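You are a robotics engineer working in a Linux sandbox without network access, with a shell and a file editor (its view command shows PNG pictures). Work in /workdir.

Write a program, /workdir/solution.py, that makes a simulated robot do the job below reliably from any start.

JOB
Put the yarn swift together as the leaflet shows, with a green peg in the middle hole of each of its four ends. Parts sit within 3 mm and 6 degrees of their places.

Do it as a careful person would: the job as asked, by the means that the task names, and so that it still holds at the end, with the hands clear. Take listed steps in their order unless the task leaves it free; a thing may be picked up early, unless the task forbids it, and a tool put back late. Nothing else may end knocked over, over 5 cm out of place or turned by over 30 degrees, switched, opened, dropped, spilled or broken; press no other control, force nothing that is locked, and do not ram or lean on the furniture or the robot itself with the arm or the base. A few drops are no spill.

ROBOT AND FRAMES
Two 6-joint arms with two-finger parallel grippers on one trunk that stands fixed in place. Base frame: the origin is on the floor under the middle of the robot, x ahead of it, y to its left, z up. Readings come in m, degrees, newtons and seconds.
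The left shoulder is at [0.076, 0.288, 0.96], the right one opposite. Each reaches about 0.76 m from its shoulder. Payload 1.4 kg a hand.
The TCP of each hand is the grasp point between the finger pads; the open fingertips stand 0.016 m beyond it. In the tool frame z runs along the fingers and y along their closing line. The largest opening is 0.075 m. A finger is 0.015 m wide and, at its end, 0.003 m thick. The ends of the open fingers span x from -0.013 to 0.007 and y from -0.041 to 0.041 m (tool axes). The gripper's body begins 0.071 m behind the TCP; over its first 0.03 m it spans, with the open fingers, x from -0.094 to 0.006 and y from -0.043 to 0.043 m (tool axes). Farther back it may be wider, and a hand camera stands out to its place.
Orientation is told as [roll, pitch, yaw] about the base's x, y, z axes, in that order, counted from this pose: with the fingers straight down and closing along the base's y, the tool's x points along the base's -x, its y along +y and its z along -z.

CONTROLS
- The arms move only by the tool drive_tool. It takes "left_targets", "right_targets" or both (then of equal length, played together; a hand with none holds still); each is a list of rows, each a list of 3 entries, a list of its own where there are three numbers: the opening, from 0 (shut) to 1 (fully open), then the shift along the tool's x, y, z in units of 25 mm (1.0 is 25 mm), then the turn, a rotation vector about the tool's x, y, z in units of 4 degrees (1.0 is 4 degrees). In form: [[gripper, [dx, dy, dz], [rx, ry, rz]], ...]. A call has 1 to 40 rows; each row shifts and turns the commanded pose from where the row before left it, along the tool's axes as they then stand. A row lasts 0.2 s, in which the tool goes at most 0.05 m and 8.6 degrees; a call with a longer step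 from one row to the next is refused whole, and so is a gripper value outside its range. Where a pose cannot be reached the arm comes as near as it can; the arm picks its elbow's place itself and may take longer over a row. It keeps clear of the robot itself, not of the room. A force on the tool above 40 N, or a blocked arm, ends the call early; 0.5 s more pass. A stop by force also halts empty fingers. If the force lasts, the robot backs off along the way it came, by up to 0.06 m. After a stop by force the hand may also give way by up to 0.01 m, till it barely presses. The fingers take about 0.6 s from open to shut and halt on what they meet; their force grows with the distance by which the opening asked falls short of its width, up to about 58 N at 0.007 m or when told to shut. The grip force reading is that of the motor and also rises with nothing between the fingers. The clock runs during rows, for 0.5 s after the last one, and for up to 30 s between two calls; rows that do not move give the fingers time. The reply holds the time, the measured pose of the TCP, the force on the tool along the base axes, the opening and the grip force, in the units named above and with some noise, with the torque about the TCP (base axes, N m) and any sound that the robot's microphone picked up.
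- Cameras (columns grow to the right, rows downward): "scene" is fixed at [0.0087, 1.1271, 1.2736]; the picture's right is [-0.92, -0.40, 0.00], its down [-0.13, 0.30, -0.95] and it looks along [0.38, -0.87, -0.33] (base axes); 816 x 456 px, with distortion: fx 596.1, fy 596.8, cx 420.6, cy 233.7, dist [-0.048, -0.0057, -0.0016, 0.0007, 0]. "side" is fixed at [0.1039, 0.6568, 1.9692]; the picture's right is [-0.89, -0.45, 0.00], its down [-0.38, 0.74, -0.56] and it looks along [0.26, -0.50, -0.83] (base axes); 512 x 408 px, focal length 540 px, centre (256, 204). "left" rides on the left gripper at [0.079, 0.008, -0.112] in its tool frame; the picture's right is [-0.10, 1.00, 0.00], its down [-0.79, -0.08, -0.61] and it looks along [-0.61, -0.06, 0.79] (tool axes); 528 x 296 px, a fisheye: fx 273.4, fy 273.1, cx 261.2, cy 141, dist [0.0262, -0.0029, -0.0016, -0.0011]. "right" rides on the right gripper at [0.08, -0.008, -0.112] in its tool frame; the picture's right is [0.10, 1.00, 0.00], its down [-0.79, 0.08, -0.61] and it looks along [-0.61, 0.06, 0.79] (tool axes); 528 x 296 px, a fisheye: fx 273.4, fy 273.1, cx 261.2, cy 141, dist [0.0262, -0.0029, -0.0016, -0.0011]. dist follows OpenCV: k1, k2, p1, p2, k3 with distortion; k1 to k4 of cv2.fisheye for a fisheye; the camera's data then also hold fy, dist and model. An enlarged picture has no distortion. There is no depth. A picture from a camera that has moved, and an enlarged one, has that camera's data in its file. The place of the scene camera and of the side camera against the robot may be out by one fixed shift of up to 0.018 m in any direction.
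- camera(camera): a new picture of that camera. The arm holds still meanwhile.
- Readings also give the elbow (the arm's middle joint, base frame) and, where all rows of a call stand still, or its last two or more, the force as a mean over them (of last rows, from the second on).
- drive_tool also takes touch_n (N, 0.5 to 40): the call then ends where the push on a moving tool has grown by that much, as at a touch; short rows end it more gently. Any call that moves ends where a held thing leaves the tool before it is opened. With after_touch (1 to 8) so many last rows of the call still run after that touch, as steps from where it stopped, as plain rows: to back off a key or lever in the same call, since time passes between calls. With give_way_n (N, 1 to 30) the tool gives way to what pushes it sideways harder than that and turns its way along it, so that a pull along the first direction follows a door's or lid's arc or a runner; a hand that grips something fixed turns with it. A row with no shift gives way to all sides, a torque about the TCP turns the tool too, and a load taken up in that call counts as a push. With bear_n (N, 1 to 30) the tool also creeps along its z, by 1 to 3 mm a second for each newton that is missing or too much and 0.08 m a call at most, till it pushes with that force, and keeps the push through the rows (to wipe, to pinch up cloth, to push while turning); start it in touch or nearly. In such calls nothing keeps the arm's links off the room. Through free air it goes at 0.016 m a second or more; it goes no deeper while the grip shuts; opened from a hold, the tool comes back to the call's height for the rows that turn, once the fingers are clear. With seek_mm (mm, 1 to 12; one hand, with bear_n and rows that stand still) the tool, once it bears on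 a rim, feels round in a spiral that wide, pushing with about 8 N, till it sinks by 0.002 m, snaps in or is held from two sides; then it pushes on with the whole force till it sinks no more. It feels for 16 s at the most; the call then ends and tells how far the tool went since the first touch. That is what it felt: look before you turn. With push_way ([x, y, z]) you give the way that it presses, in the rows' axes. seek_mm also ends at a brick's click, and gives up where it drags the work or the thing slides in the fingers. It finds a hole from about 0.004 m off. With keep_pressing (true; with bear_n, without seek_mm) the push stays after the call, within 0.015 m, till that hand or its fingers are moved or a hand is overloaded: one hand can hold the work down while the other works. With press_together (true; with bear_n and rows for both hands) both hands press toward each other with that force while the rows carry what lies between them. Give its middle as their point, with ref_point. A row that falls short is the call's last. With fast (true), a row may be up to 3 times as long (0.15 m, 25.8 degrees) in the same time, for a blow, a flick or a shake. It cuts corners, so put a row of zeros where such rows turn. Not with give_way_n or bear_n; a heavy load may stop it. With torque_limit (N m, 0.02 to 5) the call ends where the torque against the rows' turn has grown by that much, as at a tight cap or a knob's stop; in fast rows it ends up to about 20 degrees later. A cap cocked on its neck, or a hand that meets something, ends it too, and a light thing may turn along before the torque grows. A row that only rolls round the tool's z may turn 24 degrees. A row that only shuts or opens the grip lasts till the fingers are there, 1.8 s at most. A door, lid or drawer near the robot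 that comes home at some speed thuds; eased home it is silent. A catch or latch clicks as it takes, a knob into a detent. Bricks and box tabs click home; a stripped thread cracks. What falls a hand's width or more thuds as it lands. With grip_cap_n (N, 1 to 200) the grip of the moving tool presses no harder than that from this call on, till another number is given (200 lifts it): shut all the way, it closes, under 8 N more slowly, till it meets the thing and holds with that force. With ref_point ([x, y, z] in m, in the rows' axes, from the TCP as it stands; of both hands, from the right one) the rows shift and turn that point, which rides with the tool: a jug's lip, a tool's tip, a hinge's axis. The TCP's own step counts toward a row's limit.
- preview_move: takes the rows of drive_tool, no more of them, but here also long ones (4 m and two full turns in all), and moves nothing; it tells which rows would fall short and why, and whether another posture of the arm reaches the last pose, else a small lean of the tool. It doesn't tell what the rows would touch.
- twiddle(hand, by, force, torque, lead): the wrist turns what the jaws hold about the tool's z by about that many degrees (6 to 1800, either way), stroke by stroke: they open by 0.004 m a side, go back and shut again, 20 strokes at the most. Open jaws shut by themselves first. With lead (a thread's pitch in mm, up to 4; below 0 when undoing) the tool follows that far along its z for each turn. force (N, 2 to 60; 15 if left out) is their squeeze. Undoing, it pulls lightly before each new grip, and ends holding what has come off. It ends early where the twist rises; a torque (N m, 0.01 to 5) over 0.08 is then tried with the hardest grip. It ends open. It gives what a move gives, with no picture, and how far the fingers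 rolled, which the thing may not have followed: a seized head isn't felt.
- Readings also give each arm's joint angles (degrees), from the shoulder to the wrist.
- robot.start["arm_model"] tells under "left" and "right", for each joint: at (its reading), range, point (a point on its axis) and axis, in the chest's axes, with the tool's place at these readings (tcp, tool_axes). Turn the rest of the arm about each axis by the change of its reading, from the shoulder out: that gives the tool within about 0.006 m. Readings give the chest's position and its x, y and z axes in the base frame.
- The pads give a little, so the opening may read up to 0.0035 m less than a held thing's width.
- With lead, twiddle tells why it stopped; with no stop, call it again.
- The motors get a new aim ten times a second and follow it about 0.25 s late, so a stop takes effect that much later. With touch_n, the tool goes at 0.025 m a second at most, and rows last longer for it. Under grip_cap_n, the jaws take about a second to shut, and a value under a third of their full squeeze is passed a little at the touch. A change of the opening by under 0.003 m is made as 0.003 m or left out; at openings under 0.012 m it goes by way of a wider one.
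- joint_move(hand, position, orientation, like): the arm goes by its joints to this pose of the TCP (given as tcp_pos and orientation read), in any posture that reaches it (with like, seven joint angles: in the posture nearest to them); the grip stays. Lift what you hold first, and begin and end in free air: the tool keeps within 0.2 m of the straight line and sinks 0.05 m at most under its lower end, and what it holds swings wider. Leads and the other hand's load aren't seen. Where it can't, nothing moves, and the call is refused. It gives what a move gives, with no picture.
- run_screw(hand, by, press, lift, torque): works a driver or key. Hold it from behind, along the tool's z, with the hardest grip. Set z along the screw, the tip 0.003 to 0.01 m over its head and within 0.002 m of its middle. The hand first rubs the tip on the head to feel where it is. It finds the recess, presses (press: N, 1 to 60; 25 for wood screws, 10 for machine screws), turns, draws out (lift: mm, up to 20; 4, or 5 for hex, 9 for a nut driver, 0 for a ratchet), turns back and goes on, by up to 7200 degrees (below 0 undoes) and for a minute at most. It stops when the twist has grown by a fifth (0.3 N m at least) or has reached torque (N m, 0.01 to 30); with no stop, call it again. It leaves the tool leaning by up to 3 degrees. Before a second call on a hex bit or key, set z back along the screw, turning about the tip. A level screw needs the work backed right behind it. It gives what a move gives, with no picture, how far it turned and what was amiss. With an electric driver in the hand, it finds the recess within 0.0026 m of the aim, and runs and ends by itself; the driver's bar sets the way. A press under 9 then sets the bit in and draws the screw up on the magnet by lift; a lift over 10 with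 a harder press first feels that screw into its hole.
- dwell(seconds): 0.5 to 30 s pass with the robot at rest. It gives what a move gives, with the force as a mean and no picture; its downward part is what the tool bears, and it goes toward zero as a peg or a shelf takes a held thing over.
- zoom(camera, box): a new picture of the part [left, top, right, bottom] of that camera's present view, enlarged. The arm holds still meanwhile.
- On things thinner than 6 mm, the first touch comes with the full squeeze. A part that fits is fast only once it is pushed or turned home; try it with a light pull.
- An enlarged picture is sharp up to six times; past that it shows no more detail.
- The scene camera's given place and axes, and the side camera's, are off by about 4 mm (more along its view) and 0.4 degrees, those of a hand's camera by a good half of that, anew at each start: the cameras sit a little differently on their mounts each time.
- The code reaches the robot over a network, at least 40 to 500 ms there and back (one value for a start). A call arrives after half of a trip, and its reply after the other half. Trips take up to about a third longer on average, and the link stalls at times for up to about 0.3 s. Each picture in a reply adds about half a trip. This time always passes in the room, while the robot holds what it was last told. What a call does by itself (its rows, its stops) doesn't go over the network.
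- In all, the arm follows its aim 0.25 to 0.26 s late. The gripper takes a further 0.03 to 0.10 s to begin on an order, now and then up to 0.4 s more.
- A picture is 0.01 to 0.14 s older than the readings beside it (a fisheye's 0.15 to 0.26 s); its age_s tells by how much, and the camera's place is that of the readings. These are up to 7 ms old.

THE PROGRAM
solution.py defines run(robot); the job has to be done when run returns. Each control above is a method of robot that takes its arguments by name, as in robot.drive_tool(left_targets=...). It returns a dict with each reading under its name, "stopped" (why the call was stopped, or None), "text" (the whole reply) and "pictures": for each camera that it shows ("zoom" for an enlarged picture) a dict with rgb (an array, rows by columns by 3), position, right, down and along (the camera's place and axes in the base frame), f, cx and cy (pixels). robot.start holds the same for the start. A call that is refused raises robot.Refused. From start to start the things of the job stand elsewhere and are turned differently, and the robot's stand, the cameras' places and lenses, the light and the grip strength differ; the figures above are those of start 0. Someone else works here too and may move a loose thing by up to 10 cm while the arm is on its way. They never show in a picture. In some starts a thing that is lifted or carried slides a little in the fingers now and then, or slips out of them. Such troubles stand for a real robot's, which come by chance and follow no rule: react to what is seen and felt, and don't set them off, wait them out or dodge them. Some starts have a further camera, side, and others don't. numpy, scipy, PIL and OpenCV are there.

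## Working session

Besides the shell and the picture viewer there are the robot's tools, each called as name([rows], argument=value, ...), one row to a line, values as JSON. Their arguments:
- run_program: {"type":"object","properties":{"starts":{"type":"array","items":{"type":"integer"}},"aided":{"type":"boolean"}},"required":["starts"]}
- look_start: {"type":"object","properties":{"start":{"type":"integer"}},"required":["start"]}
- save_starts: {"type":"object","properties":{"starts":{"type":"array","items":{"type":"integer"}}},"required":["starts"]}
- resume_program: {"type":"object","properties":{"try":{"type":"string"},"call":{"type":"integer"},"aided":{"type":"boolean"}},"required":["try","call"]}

Start 0 reads:
time_s: 0.0
left_tcp_pos: [0.324, 0.0792, 0.9622]
left_orientation: [-0.3, -0.1, -0.1]
left_force: [-0.4, -0.6, -0.4]
left_wrist_torque: [-0.03, 0.01, 0.0]
left_gripper_width: 0.0751
left_grasp_force: 0.1
left_joint angles: [35.6, 23.6, 0.0, 80.0, 76.1, 89.8, 35.4]
left_elbow: [0.162, 0.2269, 1.202]
right_tcp_pos: [0.2147, -0.5049, 0.994]
right_orientation: [-0.6, 0.1, -0.2]
right_force: [0.6, -0.6, 1.0]
right_wrist_torque: [-0.01, -0.01, -0.01]
right_gripper_width: 0.0751
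right_grasp_force: 0.0
right_joint angles: [-45.6, 2.7, 0.0, 98.7, 78.3, 90.5, -45.4]
right_elbow: [0.0821, -0.3229, 1.224]
chest position: [0.0001, 0.0001, 0.9601]
chest axes: [[1.0, -0.0004, 0.0], [0.0004, 1.0, 0.0], [0.0, 0.0, 1.0]]
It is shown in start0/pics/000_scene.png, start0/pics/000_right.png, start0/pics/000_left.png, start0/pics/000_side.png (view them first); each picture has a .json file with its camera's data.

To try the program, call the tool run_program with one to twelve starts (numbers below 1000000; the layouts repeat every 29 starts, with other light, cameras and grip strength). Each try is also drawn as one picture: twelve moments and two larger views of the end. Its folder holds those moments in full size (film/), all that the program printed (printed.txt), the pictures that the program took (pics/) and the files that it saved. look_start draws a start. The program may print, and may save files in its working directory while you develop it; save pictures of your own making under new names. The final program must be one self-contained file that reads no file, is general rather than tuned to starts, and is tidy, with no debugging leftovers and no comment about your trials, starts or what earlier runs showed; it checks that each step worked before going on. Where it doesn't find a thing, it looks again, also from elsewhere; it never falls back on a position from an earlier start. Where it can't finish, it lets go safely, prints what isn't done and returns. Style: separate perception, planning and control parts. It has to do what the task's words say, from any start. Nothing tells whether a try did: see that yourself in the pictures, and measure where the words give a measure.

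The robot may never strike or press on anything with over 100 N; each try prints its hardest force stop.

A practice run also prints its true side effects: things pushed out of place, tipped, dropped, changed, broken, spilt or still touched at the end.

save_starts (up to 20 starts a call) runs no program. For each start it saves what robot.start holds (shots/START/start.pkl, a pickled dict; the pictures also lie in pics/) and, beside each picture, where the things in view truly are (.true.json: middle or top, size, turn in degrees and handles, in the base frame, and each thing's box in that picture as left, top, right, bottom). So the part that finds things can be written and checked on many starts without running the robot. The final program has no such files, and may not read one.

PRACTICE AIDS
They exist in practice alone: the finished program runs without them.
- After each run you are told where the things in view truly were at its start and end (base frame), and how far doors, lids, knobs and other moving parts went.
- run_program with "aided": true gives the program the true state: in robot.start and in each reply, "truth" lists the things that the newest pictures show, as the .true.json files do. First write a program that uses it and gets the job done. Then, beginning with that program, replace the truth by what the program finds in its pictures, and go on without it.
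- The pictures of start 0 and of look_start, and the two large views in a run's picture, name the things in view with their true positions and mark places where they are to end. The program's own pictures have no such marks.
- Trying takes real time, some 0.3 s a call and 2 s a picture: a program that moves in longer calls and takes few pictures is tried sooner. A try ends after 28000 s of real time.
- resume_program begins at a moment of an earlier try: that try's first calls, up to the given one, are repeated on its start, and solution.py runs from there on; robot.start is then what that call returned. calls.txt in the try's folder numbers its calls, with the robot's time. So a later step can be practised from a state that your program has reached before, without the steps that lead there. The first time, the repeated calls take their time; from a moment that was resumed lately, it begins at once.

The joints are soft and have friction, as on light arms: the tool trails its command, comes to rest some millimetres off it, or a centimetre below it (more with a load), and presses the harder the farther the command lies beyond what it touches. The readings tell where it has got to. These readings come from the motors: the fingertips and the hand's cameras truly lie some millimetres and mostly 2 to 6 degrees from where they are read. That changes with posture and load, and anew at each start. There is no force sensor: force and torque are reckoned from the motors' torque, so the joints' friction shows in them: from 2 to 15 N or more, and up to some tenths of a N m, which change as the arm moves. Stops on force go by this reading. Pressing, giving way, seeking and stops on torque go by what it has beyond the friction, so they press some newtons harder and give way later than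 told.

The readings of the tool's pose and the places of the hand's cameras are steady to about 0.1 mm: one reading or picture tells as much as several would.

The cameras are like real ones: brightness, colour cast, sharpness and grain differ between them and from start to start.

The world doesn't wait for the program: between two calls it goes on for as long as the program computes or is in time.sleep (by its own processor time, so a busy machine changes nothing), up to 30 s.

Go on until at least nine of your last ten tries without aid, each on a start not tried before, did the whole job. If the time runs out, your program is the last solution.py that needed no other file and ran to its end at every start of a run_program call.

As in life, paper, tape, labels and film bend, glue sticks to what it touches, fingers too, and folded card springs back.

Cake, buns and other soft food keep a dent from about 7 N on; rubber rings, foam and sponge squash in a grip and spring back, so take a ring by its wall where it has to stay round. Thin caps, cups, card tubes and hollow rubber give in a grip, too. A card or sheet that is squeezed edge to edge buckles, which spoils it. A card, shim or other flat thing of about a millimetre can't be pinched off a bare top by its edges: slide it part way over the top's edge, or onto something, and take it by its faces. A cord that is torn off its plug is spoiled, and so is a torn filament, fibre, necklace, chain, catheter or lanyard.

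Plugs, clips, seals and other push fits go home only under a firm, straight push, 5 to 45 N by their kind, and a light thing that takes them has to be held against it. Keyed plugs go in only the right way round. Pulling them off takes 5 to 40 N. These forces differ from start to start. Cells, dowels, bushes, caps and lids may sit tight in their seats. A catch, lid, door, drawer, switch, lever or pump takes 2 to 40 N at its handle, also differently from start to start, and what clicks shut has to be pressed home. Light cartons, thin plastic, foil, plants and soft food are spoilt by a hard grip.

```bash
cd /workdir; ls -laR . | head -50; for f in start0/pics/*.json; do echo $f; cat $f; echo; done; nproc; free -g; python3 -c "import cv2, scipy, numpy; print(cv2.__version__, scipy.__version__, numpy.__version__)"; pip list 2>/dev/null
```

```text
.:
total 16
drwxr-xr-x  4 agent agent 4096 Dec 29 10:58 .
drwxr-xr-x 22 root  root  4096 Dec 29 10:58 ..
drwxr-xr-x  2 agent agent 4096 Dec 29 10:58 pics
drwxr-xr-x  3 agent agent 4096 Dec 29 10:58 start0

./pics:
total 8
drwxr-xr-x 2 agent agent 4096 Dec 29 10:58 .
drwxr-xr-x 4 agent agent 4096 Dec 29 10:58 ..

./start0:
total 12
drwxr-xr-x 3 agent agent 4096 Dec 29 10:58 .
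drwxr-xr-x 4 agent agent 4096 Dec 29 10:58 ..
drwxr-xr-x 2 agent agent 4096 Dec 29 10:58 pics

./start0/pics:
total 1284
drwxr-xr-x 2 agent agent   4096 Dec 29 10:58 .
drwxr-xr-x 3 agent agent   4096 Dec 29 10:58 ..
-rw-r--r-- 1 agent agent    278 Jan  1  1970 000_left.json
-rw-r--r-- 1 agent agent 209218 Jan  1  1970 000_left.png
-rw-r--r-- 1 agent agent    278 Jan  1  1970 000_right.json
-rw-r--r-- 1 agent agent 214542 Jan  1  1970 000_right.png
-rw-r--r-- 1 agent agent    278 Jan  1  1970 000_scene.json
-rw-r--r-- 1 agent agent 537773 Jan  1  1970 000_scene.png
-rw-r--r-- 1 agent agent    196 Jan  1  1970 000_side.json
-rw-r--r-- 1 agent agent 318386 Jan  1  1970 000_side.png
start0/pics/000_left.json
{"position": [0.2435, 0.0879, 1.0722], "right": [0.0996, 0.9951, -0.0039], "down": [0.7866, -0.0763, 0.6129], "along": [0.6094, -0.0641, -0.7902], "f": 273.4, "cx": 261.2, "cy": 141.0, "fy": 273.1, "dist": [0.0262, -0.0029, -0.0016, -0.0011], "model": "fisheye", "age_s": 0.172}
start0/pics/000_right.json
{"position": [0.1353, -0.5114, 1.1058], "right": [-0.0947, 0.9955, -0.0077], "down": [0.7887, 0.0798, 0.6095], "along": [0.6074, 0.0517, -0.7927], "f": 273.4, "cx": 261.2, "cy": 141.0, "fy": 273.1, "dist": [0.0262, -0.0029, -0.0016, -0.0011], "model": "fisheye", "age_s": 0.191}
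start0/pics/000_scene.json
{"position": [0.0087, 1.1271, 1.2736], "right": [-0.9168, -0.3994, 0.0], "down": [-0.1304, 0.2993, -0.9452], "along": [0.3775, -0.8665, -0.3265], "f": 596.1, "cx": 420.6, "cy": 233.7, "fy": 596.8, "dist": [-0.048, -0.0057, -0.0016, 0.0007, 0], "model": "radial", "age_s": 0.117}
start0/pics/000_side.json
{"position": [0.1039, 0.6568, 1.9692], "right": [-0.8909, -0.4542, 0.0], "down": [-0.3753, 0.736, -0.5635], "along": [0.256, -0.502, -0.8261], "f": 540.1, "cx": 256.0, "cy": 204.0, "age_s": 0.128}
2
               total        used        free      shared  buff/cache   available
Mem:               3           0           3           0           0           3
Swap:              0           0           0
4.12.0 1.16.1 2.3.5
```

View /workdir/start0/pics/000_scene.png

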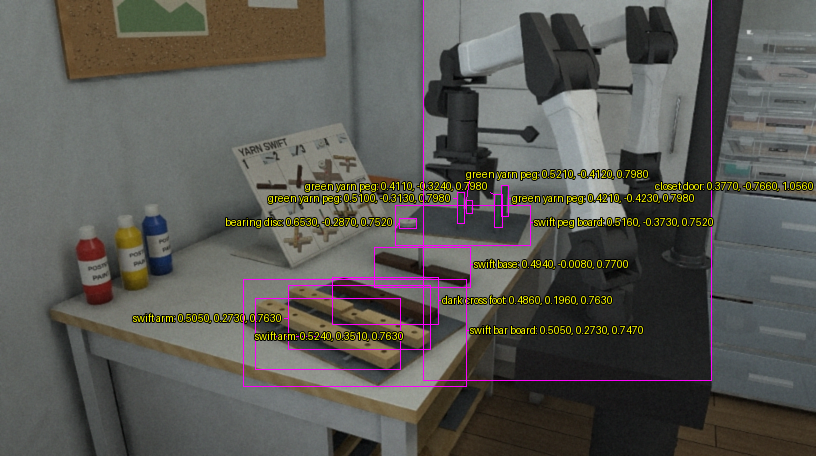

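View /workdir/start0/pics/000_side.png

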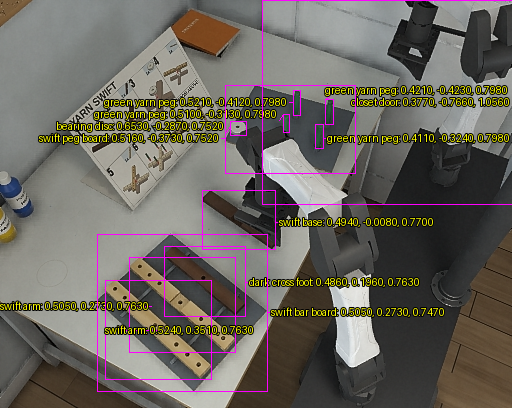

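View /workdir/start0/pics/000_left.png

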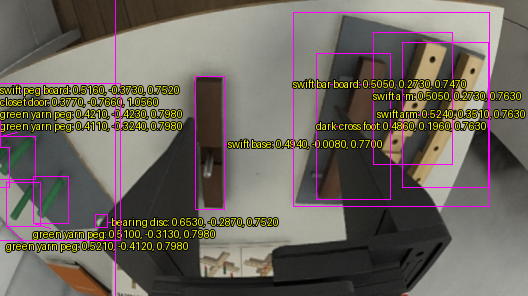

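View /workdir/start0/pics/000_right.png

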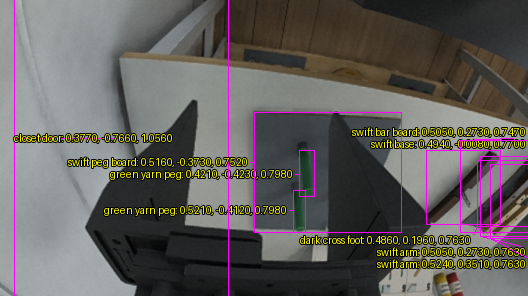

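save_starts(starts=[0,1,2,3,4,5,6,7,8,9,10,11,12,13,14])

```text
shots/0: start.pkl, pics/000_scene.true.json, pics/000_right.true.json, pics/000_left.true.json, pics/000_side.true.json
shots/1: start.pkl, pics/000_scene.true.json, pics/000_right.true.json, pics/000_left.true.json, pics/000_side.true.json
shots/2: start.pkl, pics/000_scene.true.json, pics/000_right.true.json, pics/000_left.true.json, pics/000_side.true.json
shots/3: start.pkl, pics/000_scene.true.json, pics/000_right.true.json, pics/000_left.true.json, pics/000_side.true.json
shots/4: start.pkl, pics/000_scene.true.json, pics/000_right.true.json, pics/000_left.true.json, pics/000_side.true.json
shots/5: start.pkl, pics/000_scene.true.json, pics/000_right.true.json, pics/000_left.true.json, pics/000_side.true.json
shots/6: start.pkl, pics/000_scene.true.json, pics/000_right.true.json, pics/000_left.true.json, pics/000_side.true.json
shots/7: start.pkl, pics/000_scene.true.json, pics/000_right.true.json, pics/000_left.true.json, pics/000_side.true.json
shots/8: start.pkl, pics/000_scene.true.json, pics/000_right.true.json, pics/000_left.true.json, pics/000_side.true.json
shots/9: start.pkl, pics/000_scene.true.json, pics/000_right.true.json, pics/000_left.true.json, pics/000_side.true.json
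shots/10: start.pkl, pics/000_scene.true.json, pics/000_right.true.json, pics/000_left.true.json, pics/000_side.true.json
shots/11: start.pkl, pics/000_scene.true.json, pics/000_right.true.json, pics/000_left.true.json, pics/000_side.true.json
shots/12: start.pkl, pics/000_scene.true.json, pics/000_right.true.json, pics/000_left.true.json, pics/000_side.true.json
shots/13: start.pkl, pics/000_scene.true.json, pics/000_right.true.json, pics/000_left.true.json, pics/000_side.true.json
shots/14: start.pkl, pics/000_scene.true.json, pics/000_right.true.json, pics/000_left.true.json, pics/000_side.true.json
```

```bash
cd /workdir; cat > solution.py <<'EOF'
import pickle
def run(robot):
    print({k: v for k, v in robot.start.items() if k not in ("pictures",)})
    print([m for m in dir(robot) if not m.startswith('_')])
    r = robot.zoom(camera="scene", box=[225, 110, 405, 275])
    print(r["text"])
    r = robot.zoom(camera="side", box=[50, 20, 240, 215])
    r = robot.zoom(camera="scene", box=[235, 260, 475, 390])
    r = robot.zoom(camera="side", box=[90, 225, 275, 395])
    r = robot.zoom(camera="scene", box=[365, 170, 545, 300])
    r = robot.zoom(camera="side", box=[215, 70, 365, 180])
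    r = robot.zoom(camera="left", box=[150, 60, 280, 220])
    print({k: v for k, v in r.items() if k not in ("pictures",)})
    print({k: v for k, v in r["pictures"]["zoom"].items() if k != "rgb"}, r["pictures"]["zoom"]["rgb"].shape)
EOF
```

```text
(no output)
```

run_program(starts=[0], aided=true)

```text
start 0: the program ran to its end; ended at 2 s after 7 calls; force stops 0; side effects: none; picture: runs/002_start0/film.png
truly, at the start (base frame, m): swift base middle [0.494, -0.008, 0.77], turned -12.0 degrees; dark cross foot middle [0.486, 0.196, 0.763], turned -14.0 degrees; bearing disc middle [0.653, -0.287, 0.752], turned -36.0 degrees; swift arm middle [0.505, 0.273, 0.763], turned -14.0 degrees; swift arm middle [0.524, 0.351, 0.763], turned -14.0 degrees; green yarn peg middle [0.411, -0.324, 0.798], turned -84.0 degrees; green yarn peg middle [0.421, -0.423, 0.798], turned -84.0 degrees; green yarn peg middle [0.51, -0.313, 0.798], turned -84.0 degrees; green yarn peg middle [0.521, -0.412, 0.798], turned -84.0 degrees; closet door middle [0.377, -0.766, 1.056], slid to 0.88 (shut 0.0, open 0.88); swift bar board middle [0.505, 0.273, 0.747], turned -104.0 degrees; swift peg board middle [0.516, -0.373, 0.752], turned -84.0 degrees
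truly, at the end (base frame, m): swift base middle [0.494, -0.008, 0.77], turned -12.0 degrees; dark cross foot middle [0.486, 0.196, 0.763], turned -14.0 degrees; bearing disc middle [0.653, -0.287, 0.752], turned -36.0 degrees; swift arm middle [0.505, 0.273, 0.763], turned -14.0 degrees; swift arm middle [0.524, 0.351, 0.763], turned -14.0 degrees; green yarn peg middle [0.411, -0.324, 0.798], turned -84.0 degrees; green yarn peg middle [0.421, -0.423, 0.798], turned -84.0 degrees; green yarn peg middle [0.51, -0.313, 0.798], turned -84.0 degrees; green yarn peg middle [0.521, -0.412, 0.798], turned -84.0 degrees; closet door middle [0.377, -0.766, 1.056], slid to 0.88 (shut 0.0, open 0.88); swift bar board middle [0.505, 0.273, 0.747], turned -104.0 degrees; swift peg board middle [0.516, -0.373, 0.752], turned -84.0 degrees
truly, parts that move: closet door slides from 0 (shut) to 880 (open) mm: 880 at the start, 880 to 880 on the way, 880 at the end
.0], [0.7145, 0.6996, 0.0], [-0.6996, 0.7145, -0.0059], [-0.0018, -0.0099, -1.0]], 'slides': [False, False, False, False, False, False, False], 'tcp': [0.2149, -0.505, 0.034], 'tool_axes': [[-1.0, 0.0029, 0.0017], [0.0029, 0.9999, -0.0099], [-0.0018, -0.0099, -1.0]]}}}
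['Refused', 'start']
2.73 times; it has an f, cx and cy of its own
{'stopped': None, 'text': '3.04 times; it has an f, cx and cy of its own', '3.04 times; it has an f, cx and cy of its own': '', 'truth': [{'name': 'swift base', 'centre': [0.494, -0.008, 0.77], 'size': [0.24, 0.034, 0.06], 'yaw': -12.0, 'tilt': 0, 'foot_top_z': [0.74, 0.8]}, {'name': 'dark cross foot', 'centre': [0.486, 0.196, 0.763], 'size': [0.24, 0.034, 0.018], 'yaw': -14.0, 'tilt': 180, 'foot_top_z': [0.754, 0.772]}, {'name': 'bearing disc', 'centre': [0.653, -0.287, 0.752], 'size': [0.048, 0.048, 0.012], 'yaw': -36.0, 'tilt': 0, 'foot_top_z': [0.746, 0.758]}, {'name': 'swift arm', 'centre': [0.505, 0.273, 0.763], 'size': [0.32, 0.034, 0.018], 'yaw': -14.0, 'tilt': 0, 'foot_top_z': [0.754, 0.772]}, {'name': 'swift arm', 'centre': [0.524, 0.351, 0.763], 'size': [0.32, 0.034, 0.018], 'yaw': -14.0, 'tilt': 180, 'foot_top_z': [0.754, 0.772]}, {'name': 'green yarn peg', 'centre': [0.411, -0.324, 0.798], 'size': [0.016, 0.016, 0.102], 'yaw': -84.0, 'tilt': 0, 'foot_top_z': [0.747, 0.849]}, {'name': 'green yarn peg', 'centre': [0.421, -0.423, 0.798], 'size': [0.016, 0.016, 0.102], 'yaw': -84.0, 'tilt': 0, 'foot_top_z': [0.747, 0.849]}, {'name': 'green yarn peg', 'centre': [0.51, -0.313, 0.798], 'size': [0.016, 0.016, 0.102], 'yaw': -84.0, 'tilt': 0, 'foot_top_z': [0.747, 0.849]}, {'name': 'green yarn peg', 'centre': [0.521, -0.412, 0.798], 'size': [0.016, 0.016, 0.102], 'yaw': -84.0, 'tilt': 0, 'foot_top_z': [0.747, 0.849]}, {'name': 'closet door', 'centre': [0.377, -0.766, 1.056], 'handles': [[0.01, -0.724, 1.0]], 'moves': 'slides', 'axis': [1.0, 0.0, 0.0], 'now': 0.88, 'shut_open': [0.0, 0.88]}, {'name': 'swift bar board', 'centre': [0.505, 0.273, 0.747], 'size': [0.25, 0.33, 0.014], 'yaw': -104.0, 'tilt':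 0, 'foot_top_z': [0.74, 0.754]}, {'name': 'swift peg board', 'centre': [0.516, -0.373, 0.752], 'size': [0.25, 0.33, 0.024], 'yaw': -84.0, 'tilt': 0, 'foot_top_z': [0.74, 0.764]}]}
{'position': array([0.2434, 0.0879, 1.0722]), 'right': array([ 0.0993,  0.9951, -0.0041]), 'down': array([ 0.7866, -0.076 ,  0.6129]), 'along': array([ 0.6095, -0.0641, -0.7901]), 'f': 830.3, 'cx': 417.7, 'cy': 267.3, 'age_s': 0.202} (528, 528, 3)
```

```bash
cd /workdir; ls -R runs/002_start0; cat runs/002_start0/printed.txt | head -c 6000; cat runs/002_start0/calls.txt
```

```text
runs/002_start0:
calls.txt
film
film.png
pics
printed.txt
solution.py

runs/002_start0/film:
00_0s.png
01_0s.png
02_0s.png
03_0s.png
04_0s.png
05_0s.png
06_2s.png
07_2s.png
08_2s.png
09_2s.png
10_2s.png
11_2s.png

runs/002_start0/pics:
000_left.json
000_left.png
000_right.json
000_right.png
000_scene.json
000_scene.png
000_side.json
000_side.png
001_zoom.json
001_zoom.png
002_zoom.json
002_zoom.png
003_zoom.json
003_zoom.png
004_zoom.json
004_zoom.png
005_zoom.json
005_zoom.png
006_zoom.json
006_zoom.png
007_zoom.json
007_zoom.png
{'stopped': None, 'text': 'time_s: 0.0\nleft_tcp_pos: [0.324, 0.0792, 0.9622]\nleft_orientation: [-0.3, -0.1, -0.1]\nleft_force: [-0.4, -0.6, -0.4]\nleft_wrist_torque: [-0.03, 0.01, 0.0]\nleft_gripper_width: 0.0751\nleft_grasp_force: 0.1\nleft_joint angles: [35.6, 23.6, 0.0, 80.0, 76.1, 89.8, 35.4]\nleft_elbow: [0.162, 0.2269, 1.202]\nright_tcp_pos: [0.2147, -0.5049, 0.994]\nright_orientation: [-0.6, 0.1, -0.2]\nright_force: [0.6, -0.6, 1.0]\nright_wrist_torque: [-0.01, -0.01, -0.01]\nright_gripper_width: 0.0751\nright_grasp_force: 0.0\nright_joint angles: [-45.6, 2.7, 0.0, 98.7, 78.3, 90.5, -45.4]\nright_elbow: [0.0821, -0.3229, 1.224]\nchest position: [0.0001, 0.0001, 0.9601]\nchest axes: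 [[1.0, -0.0004, 0.0], [0.0004, 1.0, 0.0], [0.0, 0.0, 1.0]]', 'time_s': 0.0, 'left_tcp_pos': [0.324, 0.0792, 0.9622], 'left_orientation': [-0.3, -0.1, -0.1], 'left_force': [-0.4, -0.6, -0.4], 'left_wrist_torque': [-0.03, 0.01, 0.0], 'left_gripper_width': 0.0751, 'left_grasp_force': 0.1, 'left_joint angles': [35.6, 23.6, 0.0, 80.0, 76.1, 89.8, 35.4], 'left_elbow': [0.162, 0.2269, 1.202], 'right_tcp_pos': [0.2147, -0.5049, 0.994], 'right_orientation': [-0.6, 0.1, -0.2], 'right_force': [0.6, -0.6, 1.0], 'right_wrist_torque': [-0.01, -0.01, -0.01], 'right_gripper_width': 0.0751, 'right_grasp_force': 0.0, 'right_joint angles': [-45.6, 2.7, 0.0, 98.7, 78.3, 90.5, -45.4], 'right_elbow': [0.0821, -0.3229, 1.224], 'chest position': [0.0001, 0.0001, 0.9601], 'chest axes': [[1.0, -0.0004, 0.0], [0.0004, 1.0, 0.0], [0.0, 0.0, 1.0]], 'truth': [{'name': 'swift base', 'centre': [0.494, -0.008, 0.77], 'size': [0.24, 0.034, 0.06], 'yaw': -12.0, 'tilt': 0, 'foot_top_z': [0.74, 0.8]}, {'name': 'dark cross foot', 'centre': [0.486, 0.196, 0.763], 'size': [0.24, 0.034, 0.018], 'yaw': -14.0, 'tilt': 180, 'foot_top_z': [0.754, 0.772]}, {'name': 'bearing disc', 'centre': [0.653, -0.287, 0.752], 'size': [0.048, 0.048, 0.012], 'yaw': -36.0, 'tilt': 0, 'foot_top_z': [0.746, 0.758]}, {'name': 'swift arm', 'centre': [0.505, 0.273, 0.763], 'size': [0.32, 0.034, 0.018], 'yaw': -14.0, 'tilt': 0, 'foot_top_z': [0.754, 0.772]}, {'name': 'swift arm', 'centre': [0.524, 0.351, 0.763], 'size': [0.32, 0.034, 0.018], 'yaw': -14.0, 'tilt': 180, 'foot_top_z': [0.754, 0.772]}, {'name': 'green yarn peg', 'centre': [0.411, -0.324, 0.798], 'size': [0.016, 0.016, 0.102], 'yaw': -84.0, 'tilt': 0, 'foot_top_z': [0.747, 0.849]}, {'name': 'green yarn peg', 'centre': [0.421, -0.423, 0.798], 'size': [0.016, 0.016, 0.102], 'yaw':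 -84.0, 'tilt': 0, 'foot_top_z': [0.747, 0.849]}, {'name': 'green yarn peg', 'centre': [0.51, -0.313, 0.798], 'size': [0.016, 0.016, 0.102], 'yaw': -84.0, 'tilt': 0, 'foot_top_z': [0.747, 0.849]}, {'name': 'green yarn peg', 'centre': [0.521, -0.412, 0.798], 'size': [0.016, 0.016, 0.102], 'yaw': -84.0, 'tilt': 0, 'foot_top_z': [0.747, 0.849]}, {'name': 'closet door', 'centre': [0.377, -0.766, 1.056], 'handles': [[0.01, -0.724, 1.0]], 'moves': 'slides', 'axis': [1.0, 0.0, 0.0], 'now': 0.88, 'shut_open': [0.0, 0.88]}, {'name': 'swift bar board', 'centre': [0.505, 0.273, 0.747], 'size': [0.25, 0.33, 0.014], 'yaw': -104.0, 'tilt': 0, 'foot_top_z': [0.74, 0.754]}, {'name': 'swift peg board', 'centre': [0.516, -0.373, 0.752], 'size': [0.25, 0.33, 0.024], 'yaw': -84.0, 'tilt': 0, 'foot_top_z': [0.74, 0.764]}], 'arm_model': {'left': {'at': [35.55, 23.61, 0.0, 80.04, 76.11, 89.77, 35.43], 'range': [[-148.0, 173.0], [-88.0, 118.0], [0.0, 0.0], [2.0, 175.0], [-88.0, 88.0], [2.0, 178.0], [-118.0, 118.0]], 'point': [[0.06, 0.3, -0.0409], [0.0763, 0.2884, 0.0], [0.0763, 0.2884, 0.0], [0.1623, 0.2269, 0.2419], [0.3675, 0.0802, 0.2424], [0.3999, 0.0571, 0.1686], [0.3678, 0.0798, 0.1331]], 'axis': [[0.0, 0.0, -1.0], [0.5815, 0.8136, 0.0], [0.0, 0.0, 0.0], [0.5815, 0.8136, 0.0], [0.5815, 0.8136, 0.0], [0.8136, -0.5815, 0.0042], [-0.001, 0.0058, 1.0]], 'slides': [False, False, False, False, False, False, False], 'tcp': [0.3239, 0.0792, 0.0021], 'tool_axes': [[-1.0, 0.0022, -0.001], [0.0022, 1.0, -0.0058], [0.001, -0.0058, -1.0]]}, 'right': {'at': [-45.61, 2.66, 0.0, 98.73, 78.28, 90.47, -45.44], 'range': [[-148.0, 173.0], [-88.0, 118.0], [0.0, 0.0], [2.0, 175.0], [-88.0, 88.0], [2.0, 178.0], [-118.0, 118.0]], 'point': [[0.06, -0.3, -0.0409], [0.074, -0.3143, 0.0], [0.074, -0.3143, 0.0], [0.0826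, -0.323, 0.2637], [0.2589, -0.5031, 0.2742], [0.2868, -0.5317, 0.2004], [0.2591, -0.5038, 0.1649]], 'axis': [[0.0, 0.0, 1.0], [0.7145, 0.6996, 0.0], [0.0, 0.0, 0.0], [0.7145, 0.6996, 0.0], [0.7145, 0.6996, 0.0], [-0.6996, 0.7145, -0.0059], [-0.0018, -0.0099, -1.0]], 'slides': [False, False, False, False, False, False, False], 'tcp': [0.2149, -0.505, 0.034], 'tool_axes': [[-1.0, 0.0029, 0.0017], [0.0029, 0.9999, -0.0099], [-0.0018, -0.0099, -1.0]]}}}
['Refused', 'start']
2.73 times; it has an f, cx and cy of its own
{'stopped': None, 'text': '3.04 times; it has an f, cx and cy of its own', '3.04 times; it has an f, cx and cy of its own': '', 'truth': [{'name': 'swift base', 'centre': [0.494, -0.008, 0.77], 'size': [0.24, 0.034, 0.06], 'yaw': -12.0, 'tilt': 0, 'foot_top_z': [0.74, 0.8]}, {'name': 'dark cross foot', 'centre': [0.486, 0.196, 0.763], 'size': [0.24, 0.034, 0.018], 'yaw': -14.0, 'tilt': 180, 'foot_top_z': [0.754, 0.772]}, {'name': 'bearing disc', 'centre': [0.653, -0.287, 0.752], 'size': [0.048, 0.048, 0.012], 'yaw': -36.0, 'tilt': 0, 'foot_top_z': [0.746, 0.758]}, {'name': 'swift arm', 'centre': [0.505, 0.273, 0.763], 'size': [0.32, 0.034, 0.018], 'yaw': -14.0, 'tilt': 0, 'foot_top_z': [0.754, 0.772]}, {'name': 'swift arm', 'centre': [0.524, 0.351, 0.763], 'size': [0.32, 0.034, 0.018], 'yaw': -14.0, 'tilt': 180, 'foot_top_z': [0.754, 0.772]}, {'name': 'green yarn peg', 'centre': [0.411, -0.324, 0.798], 'size': [0.016, 0.016, 0.102], 'yaw': -84.0, 'tilt': 0, 'foot_top_z': [0.747, 0.849]}, {'name': 'green yarn peg', 'centre': [0.421, -0.423, 0.798], 'size': [0.016, 0.016, 0.102], 'yaw': -84.0, 'tilt': 0, 'foot_top_z': [0.747, 0.849]}, {'name': 'green y1 0.1 s zoom
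2 0.4 s zoom
3 0.6 s zoom
4 0.9 s zoom
5 1.1 s zoom
6 1.4 s zoom
7 1.7 s zoom
```

View /workdir/runs/002_start0/pics/001_zoom.png

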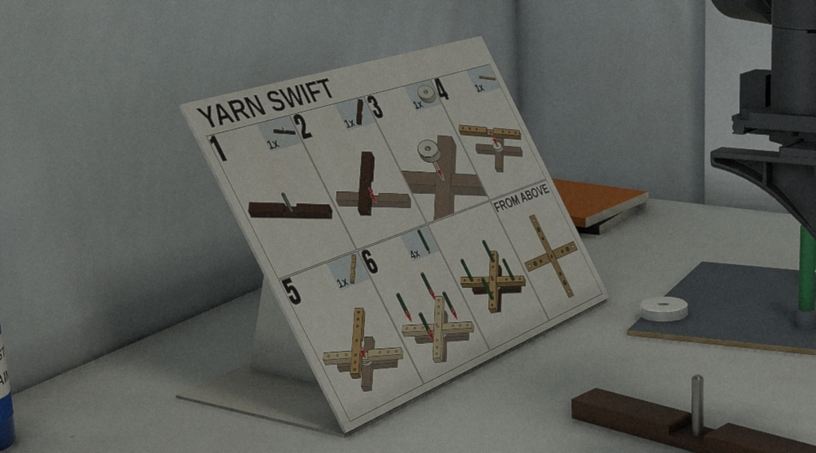

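View /workdir/runs/002_start0/pics/002_zoom.png

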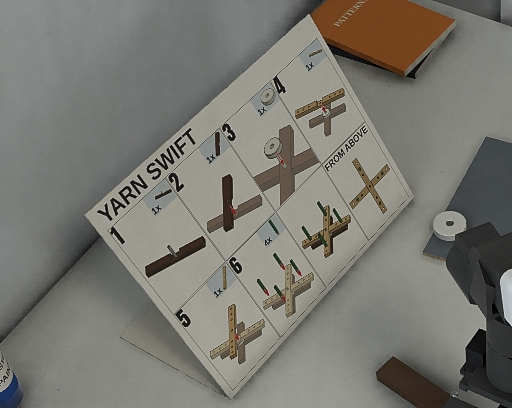

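View /workdir/runs/002_start0/pics/003_zoom.png

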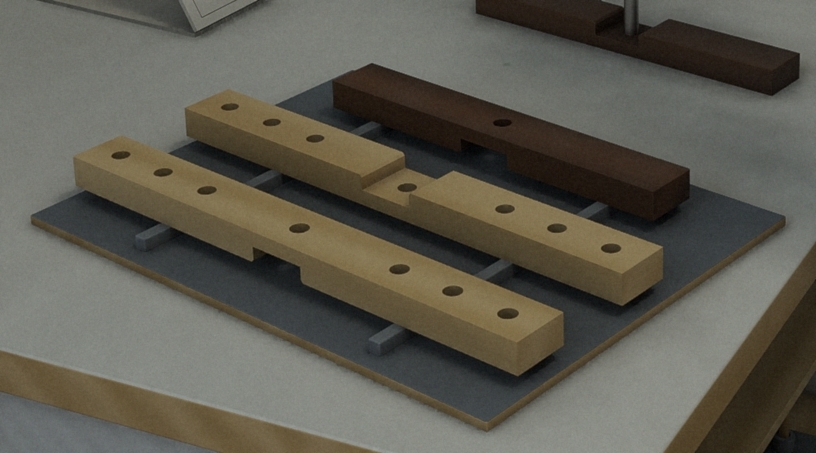

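View /workdir/runs/002_start0/pics/004_zoom.png

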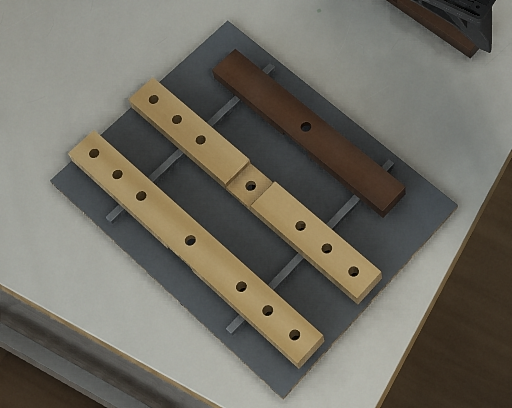

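View /workdir/runs/002_start0/pics/005_zoom.png

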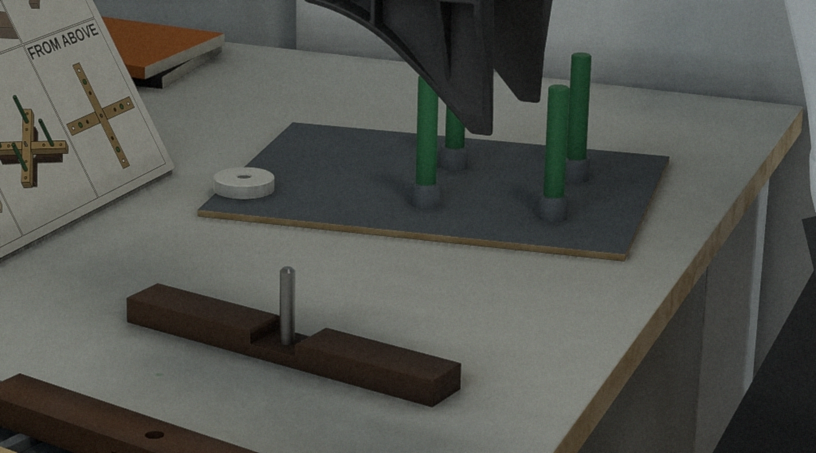

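View /workdir/runs/002_start0/pics/006_zoom.png

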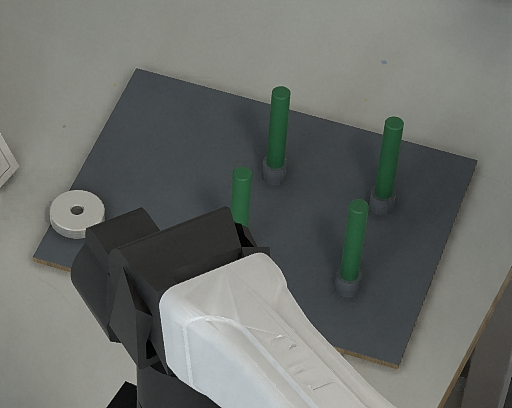

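View /workdir/runs/002_start0/pics/007_zoom.png

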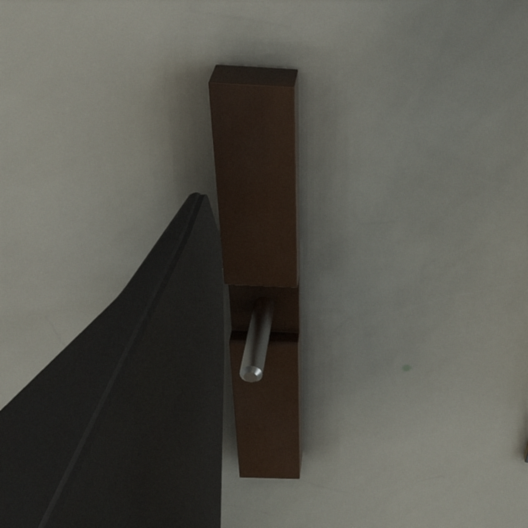

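save_starts(starts=[15,16,17,18])

```text
shots/15: start.pkl, pics/000_scene.true.json, pics/000_right.true.json, pics/000_left.true.json, pics/000_side.true.json
shots/16: start.pkl, pics/000_scene.true.json, pics/000_right.true.json, pics/000_left.true.json, pics/000_side.true.json
shots/17: start.pkl, pics/000_scene.true.json, pics/000_right.true.json, pics/000_left.true.json, pics/000_side.true.json
shots/18: start.pkl, pics/000_scene.true.json, pics/000_right.true.json, pics/000_left.true.json, pics/000_side.true.json
```

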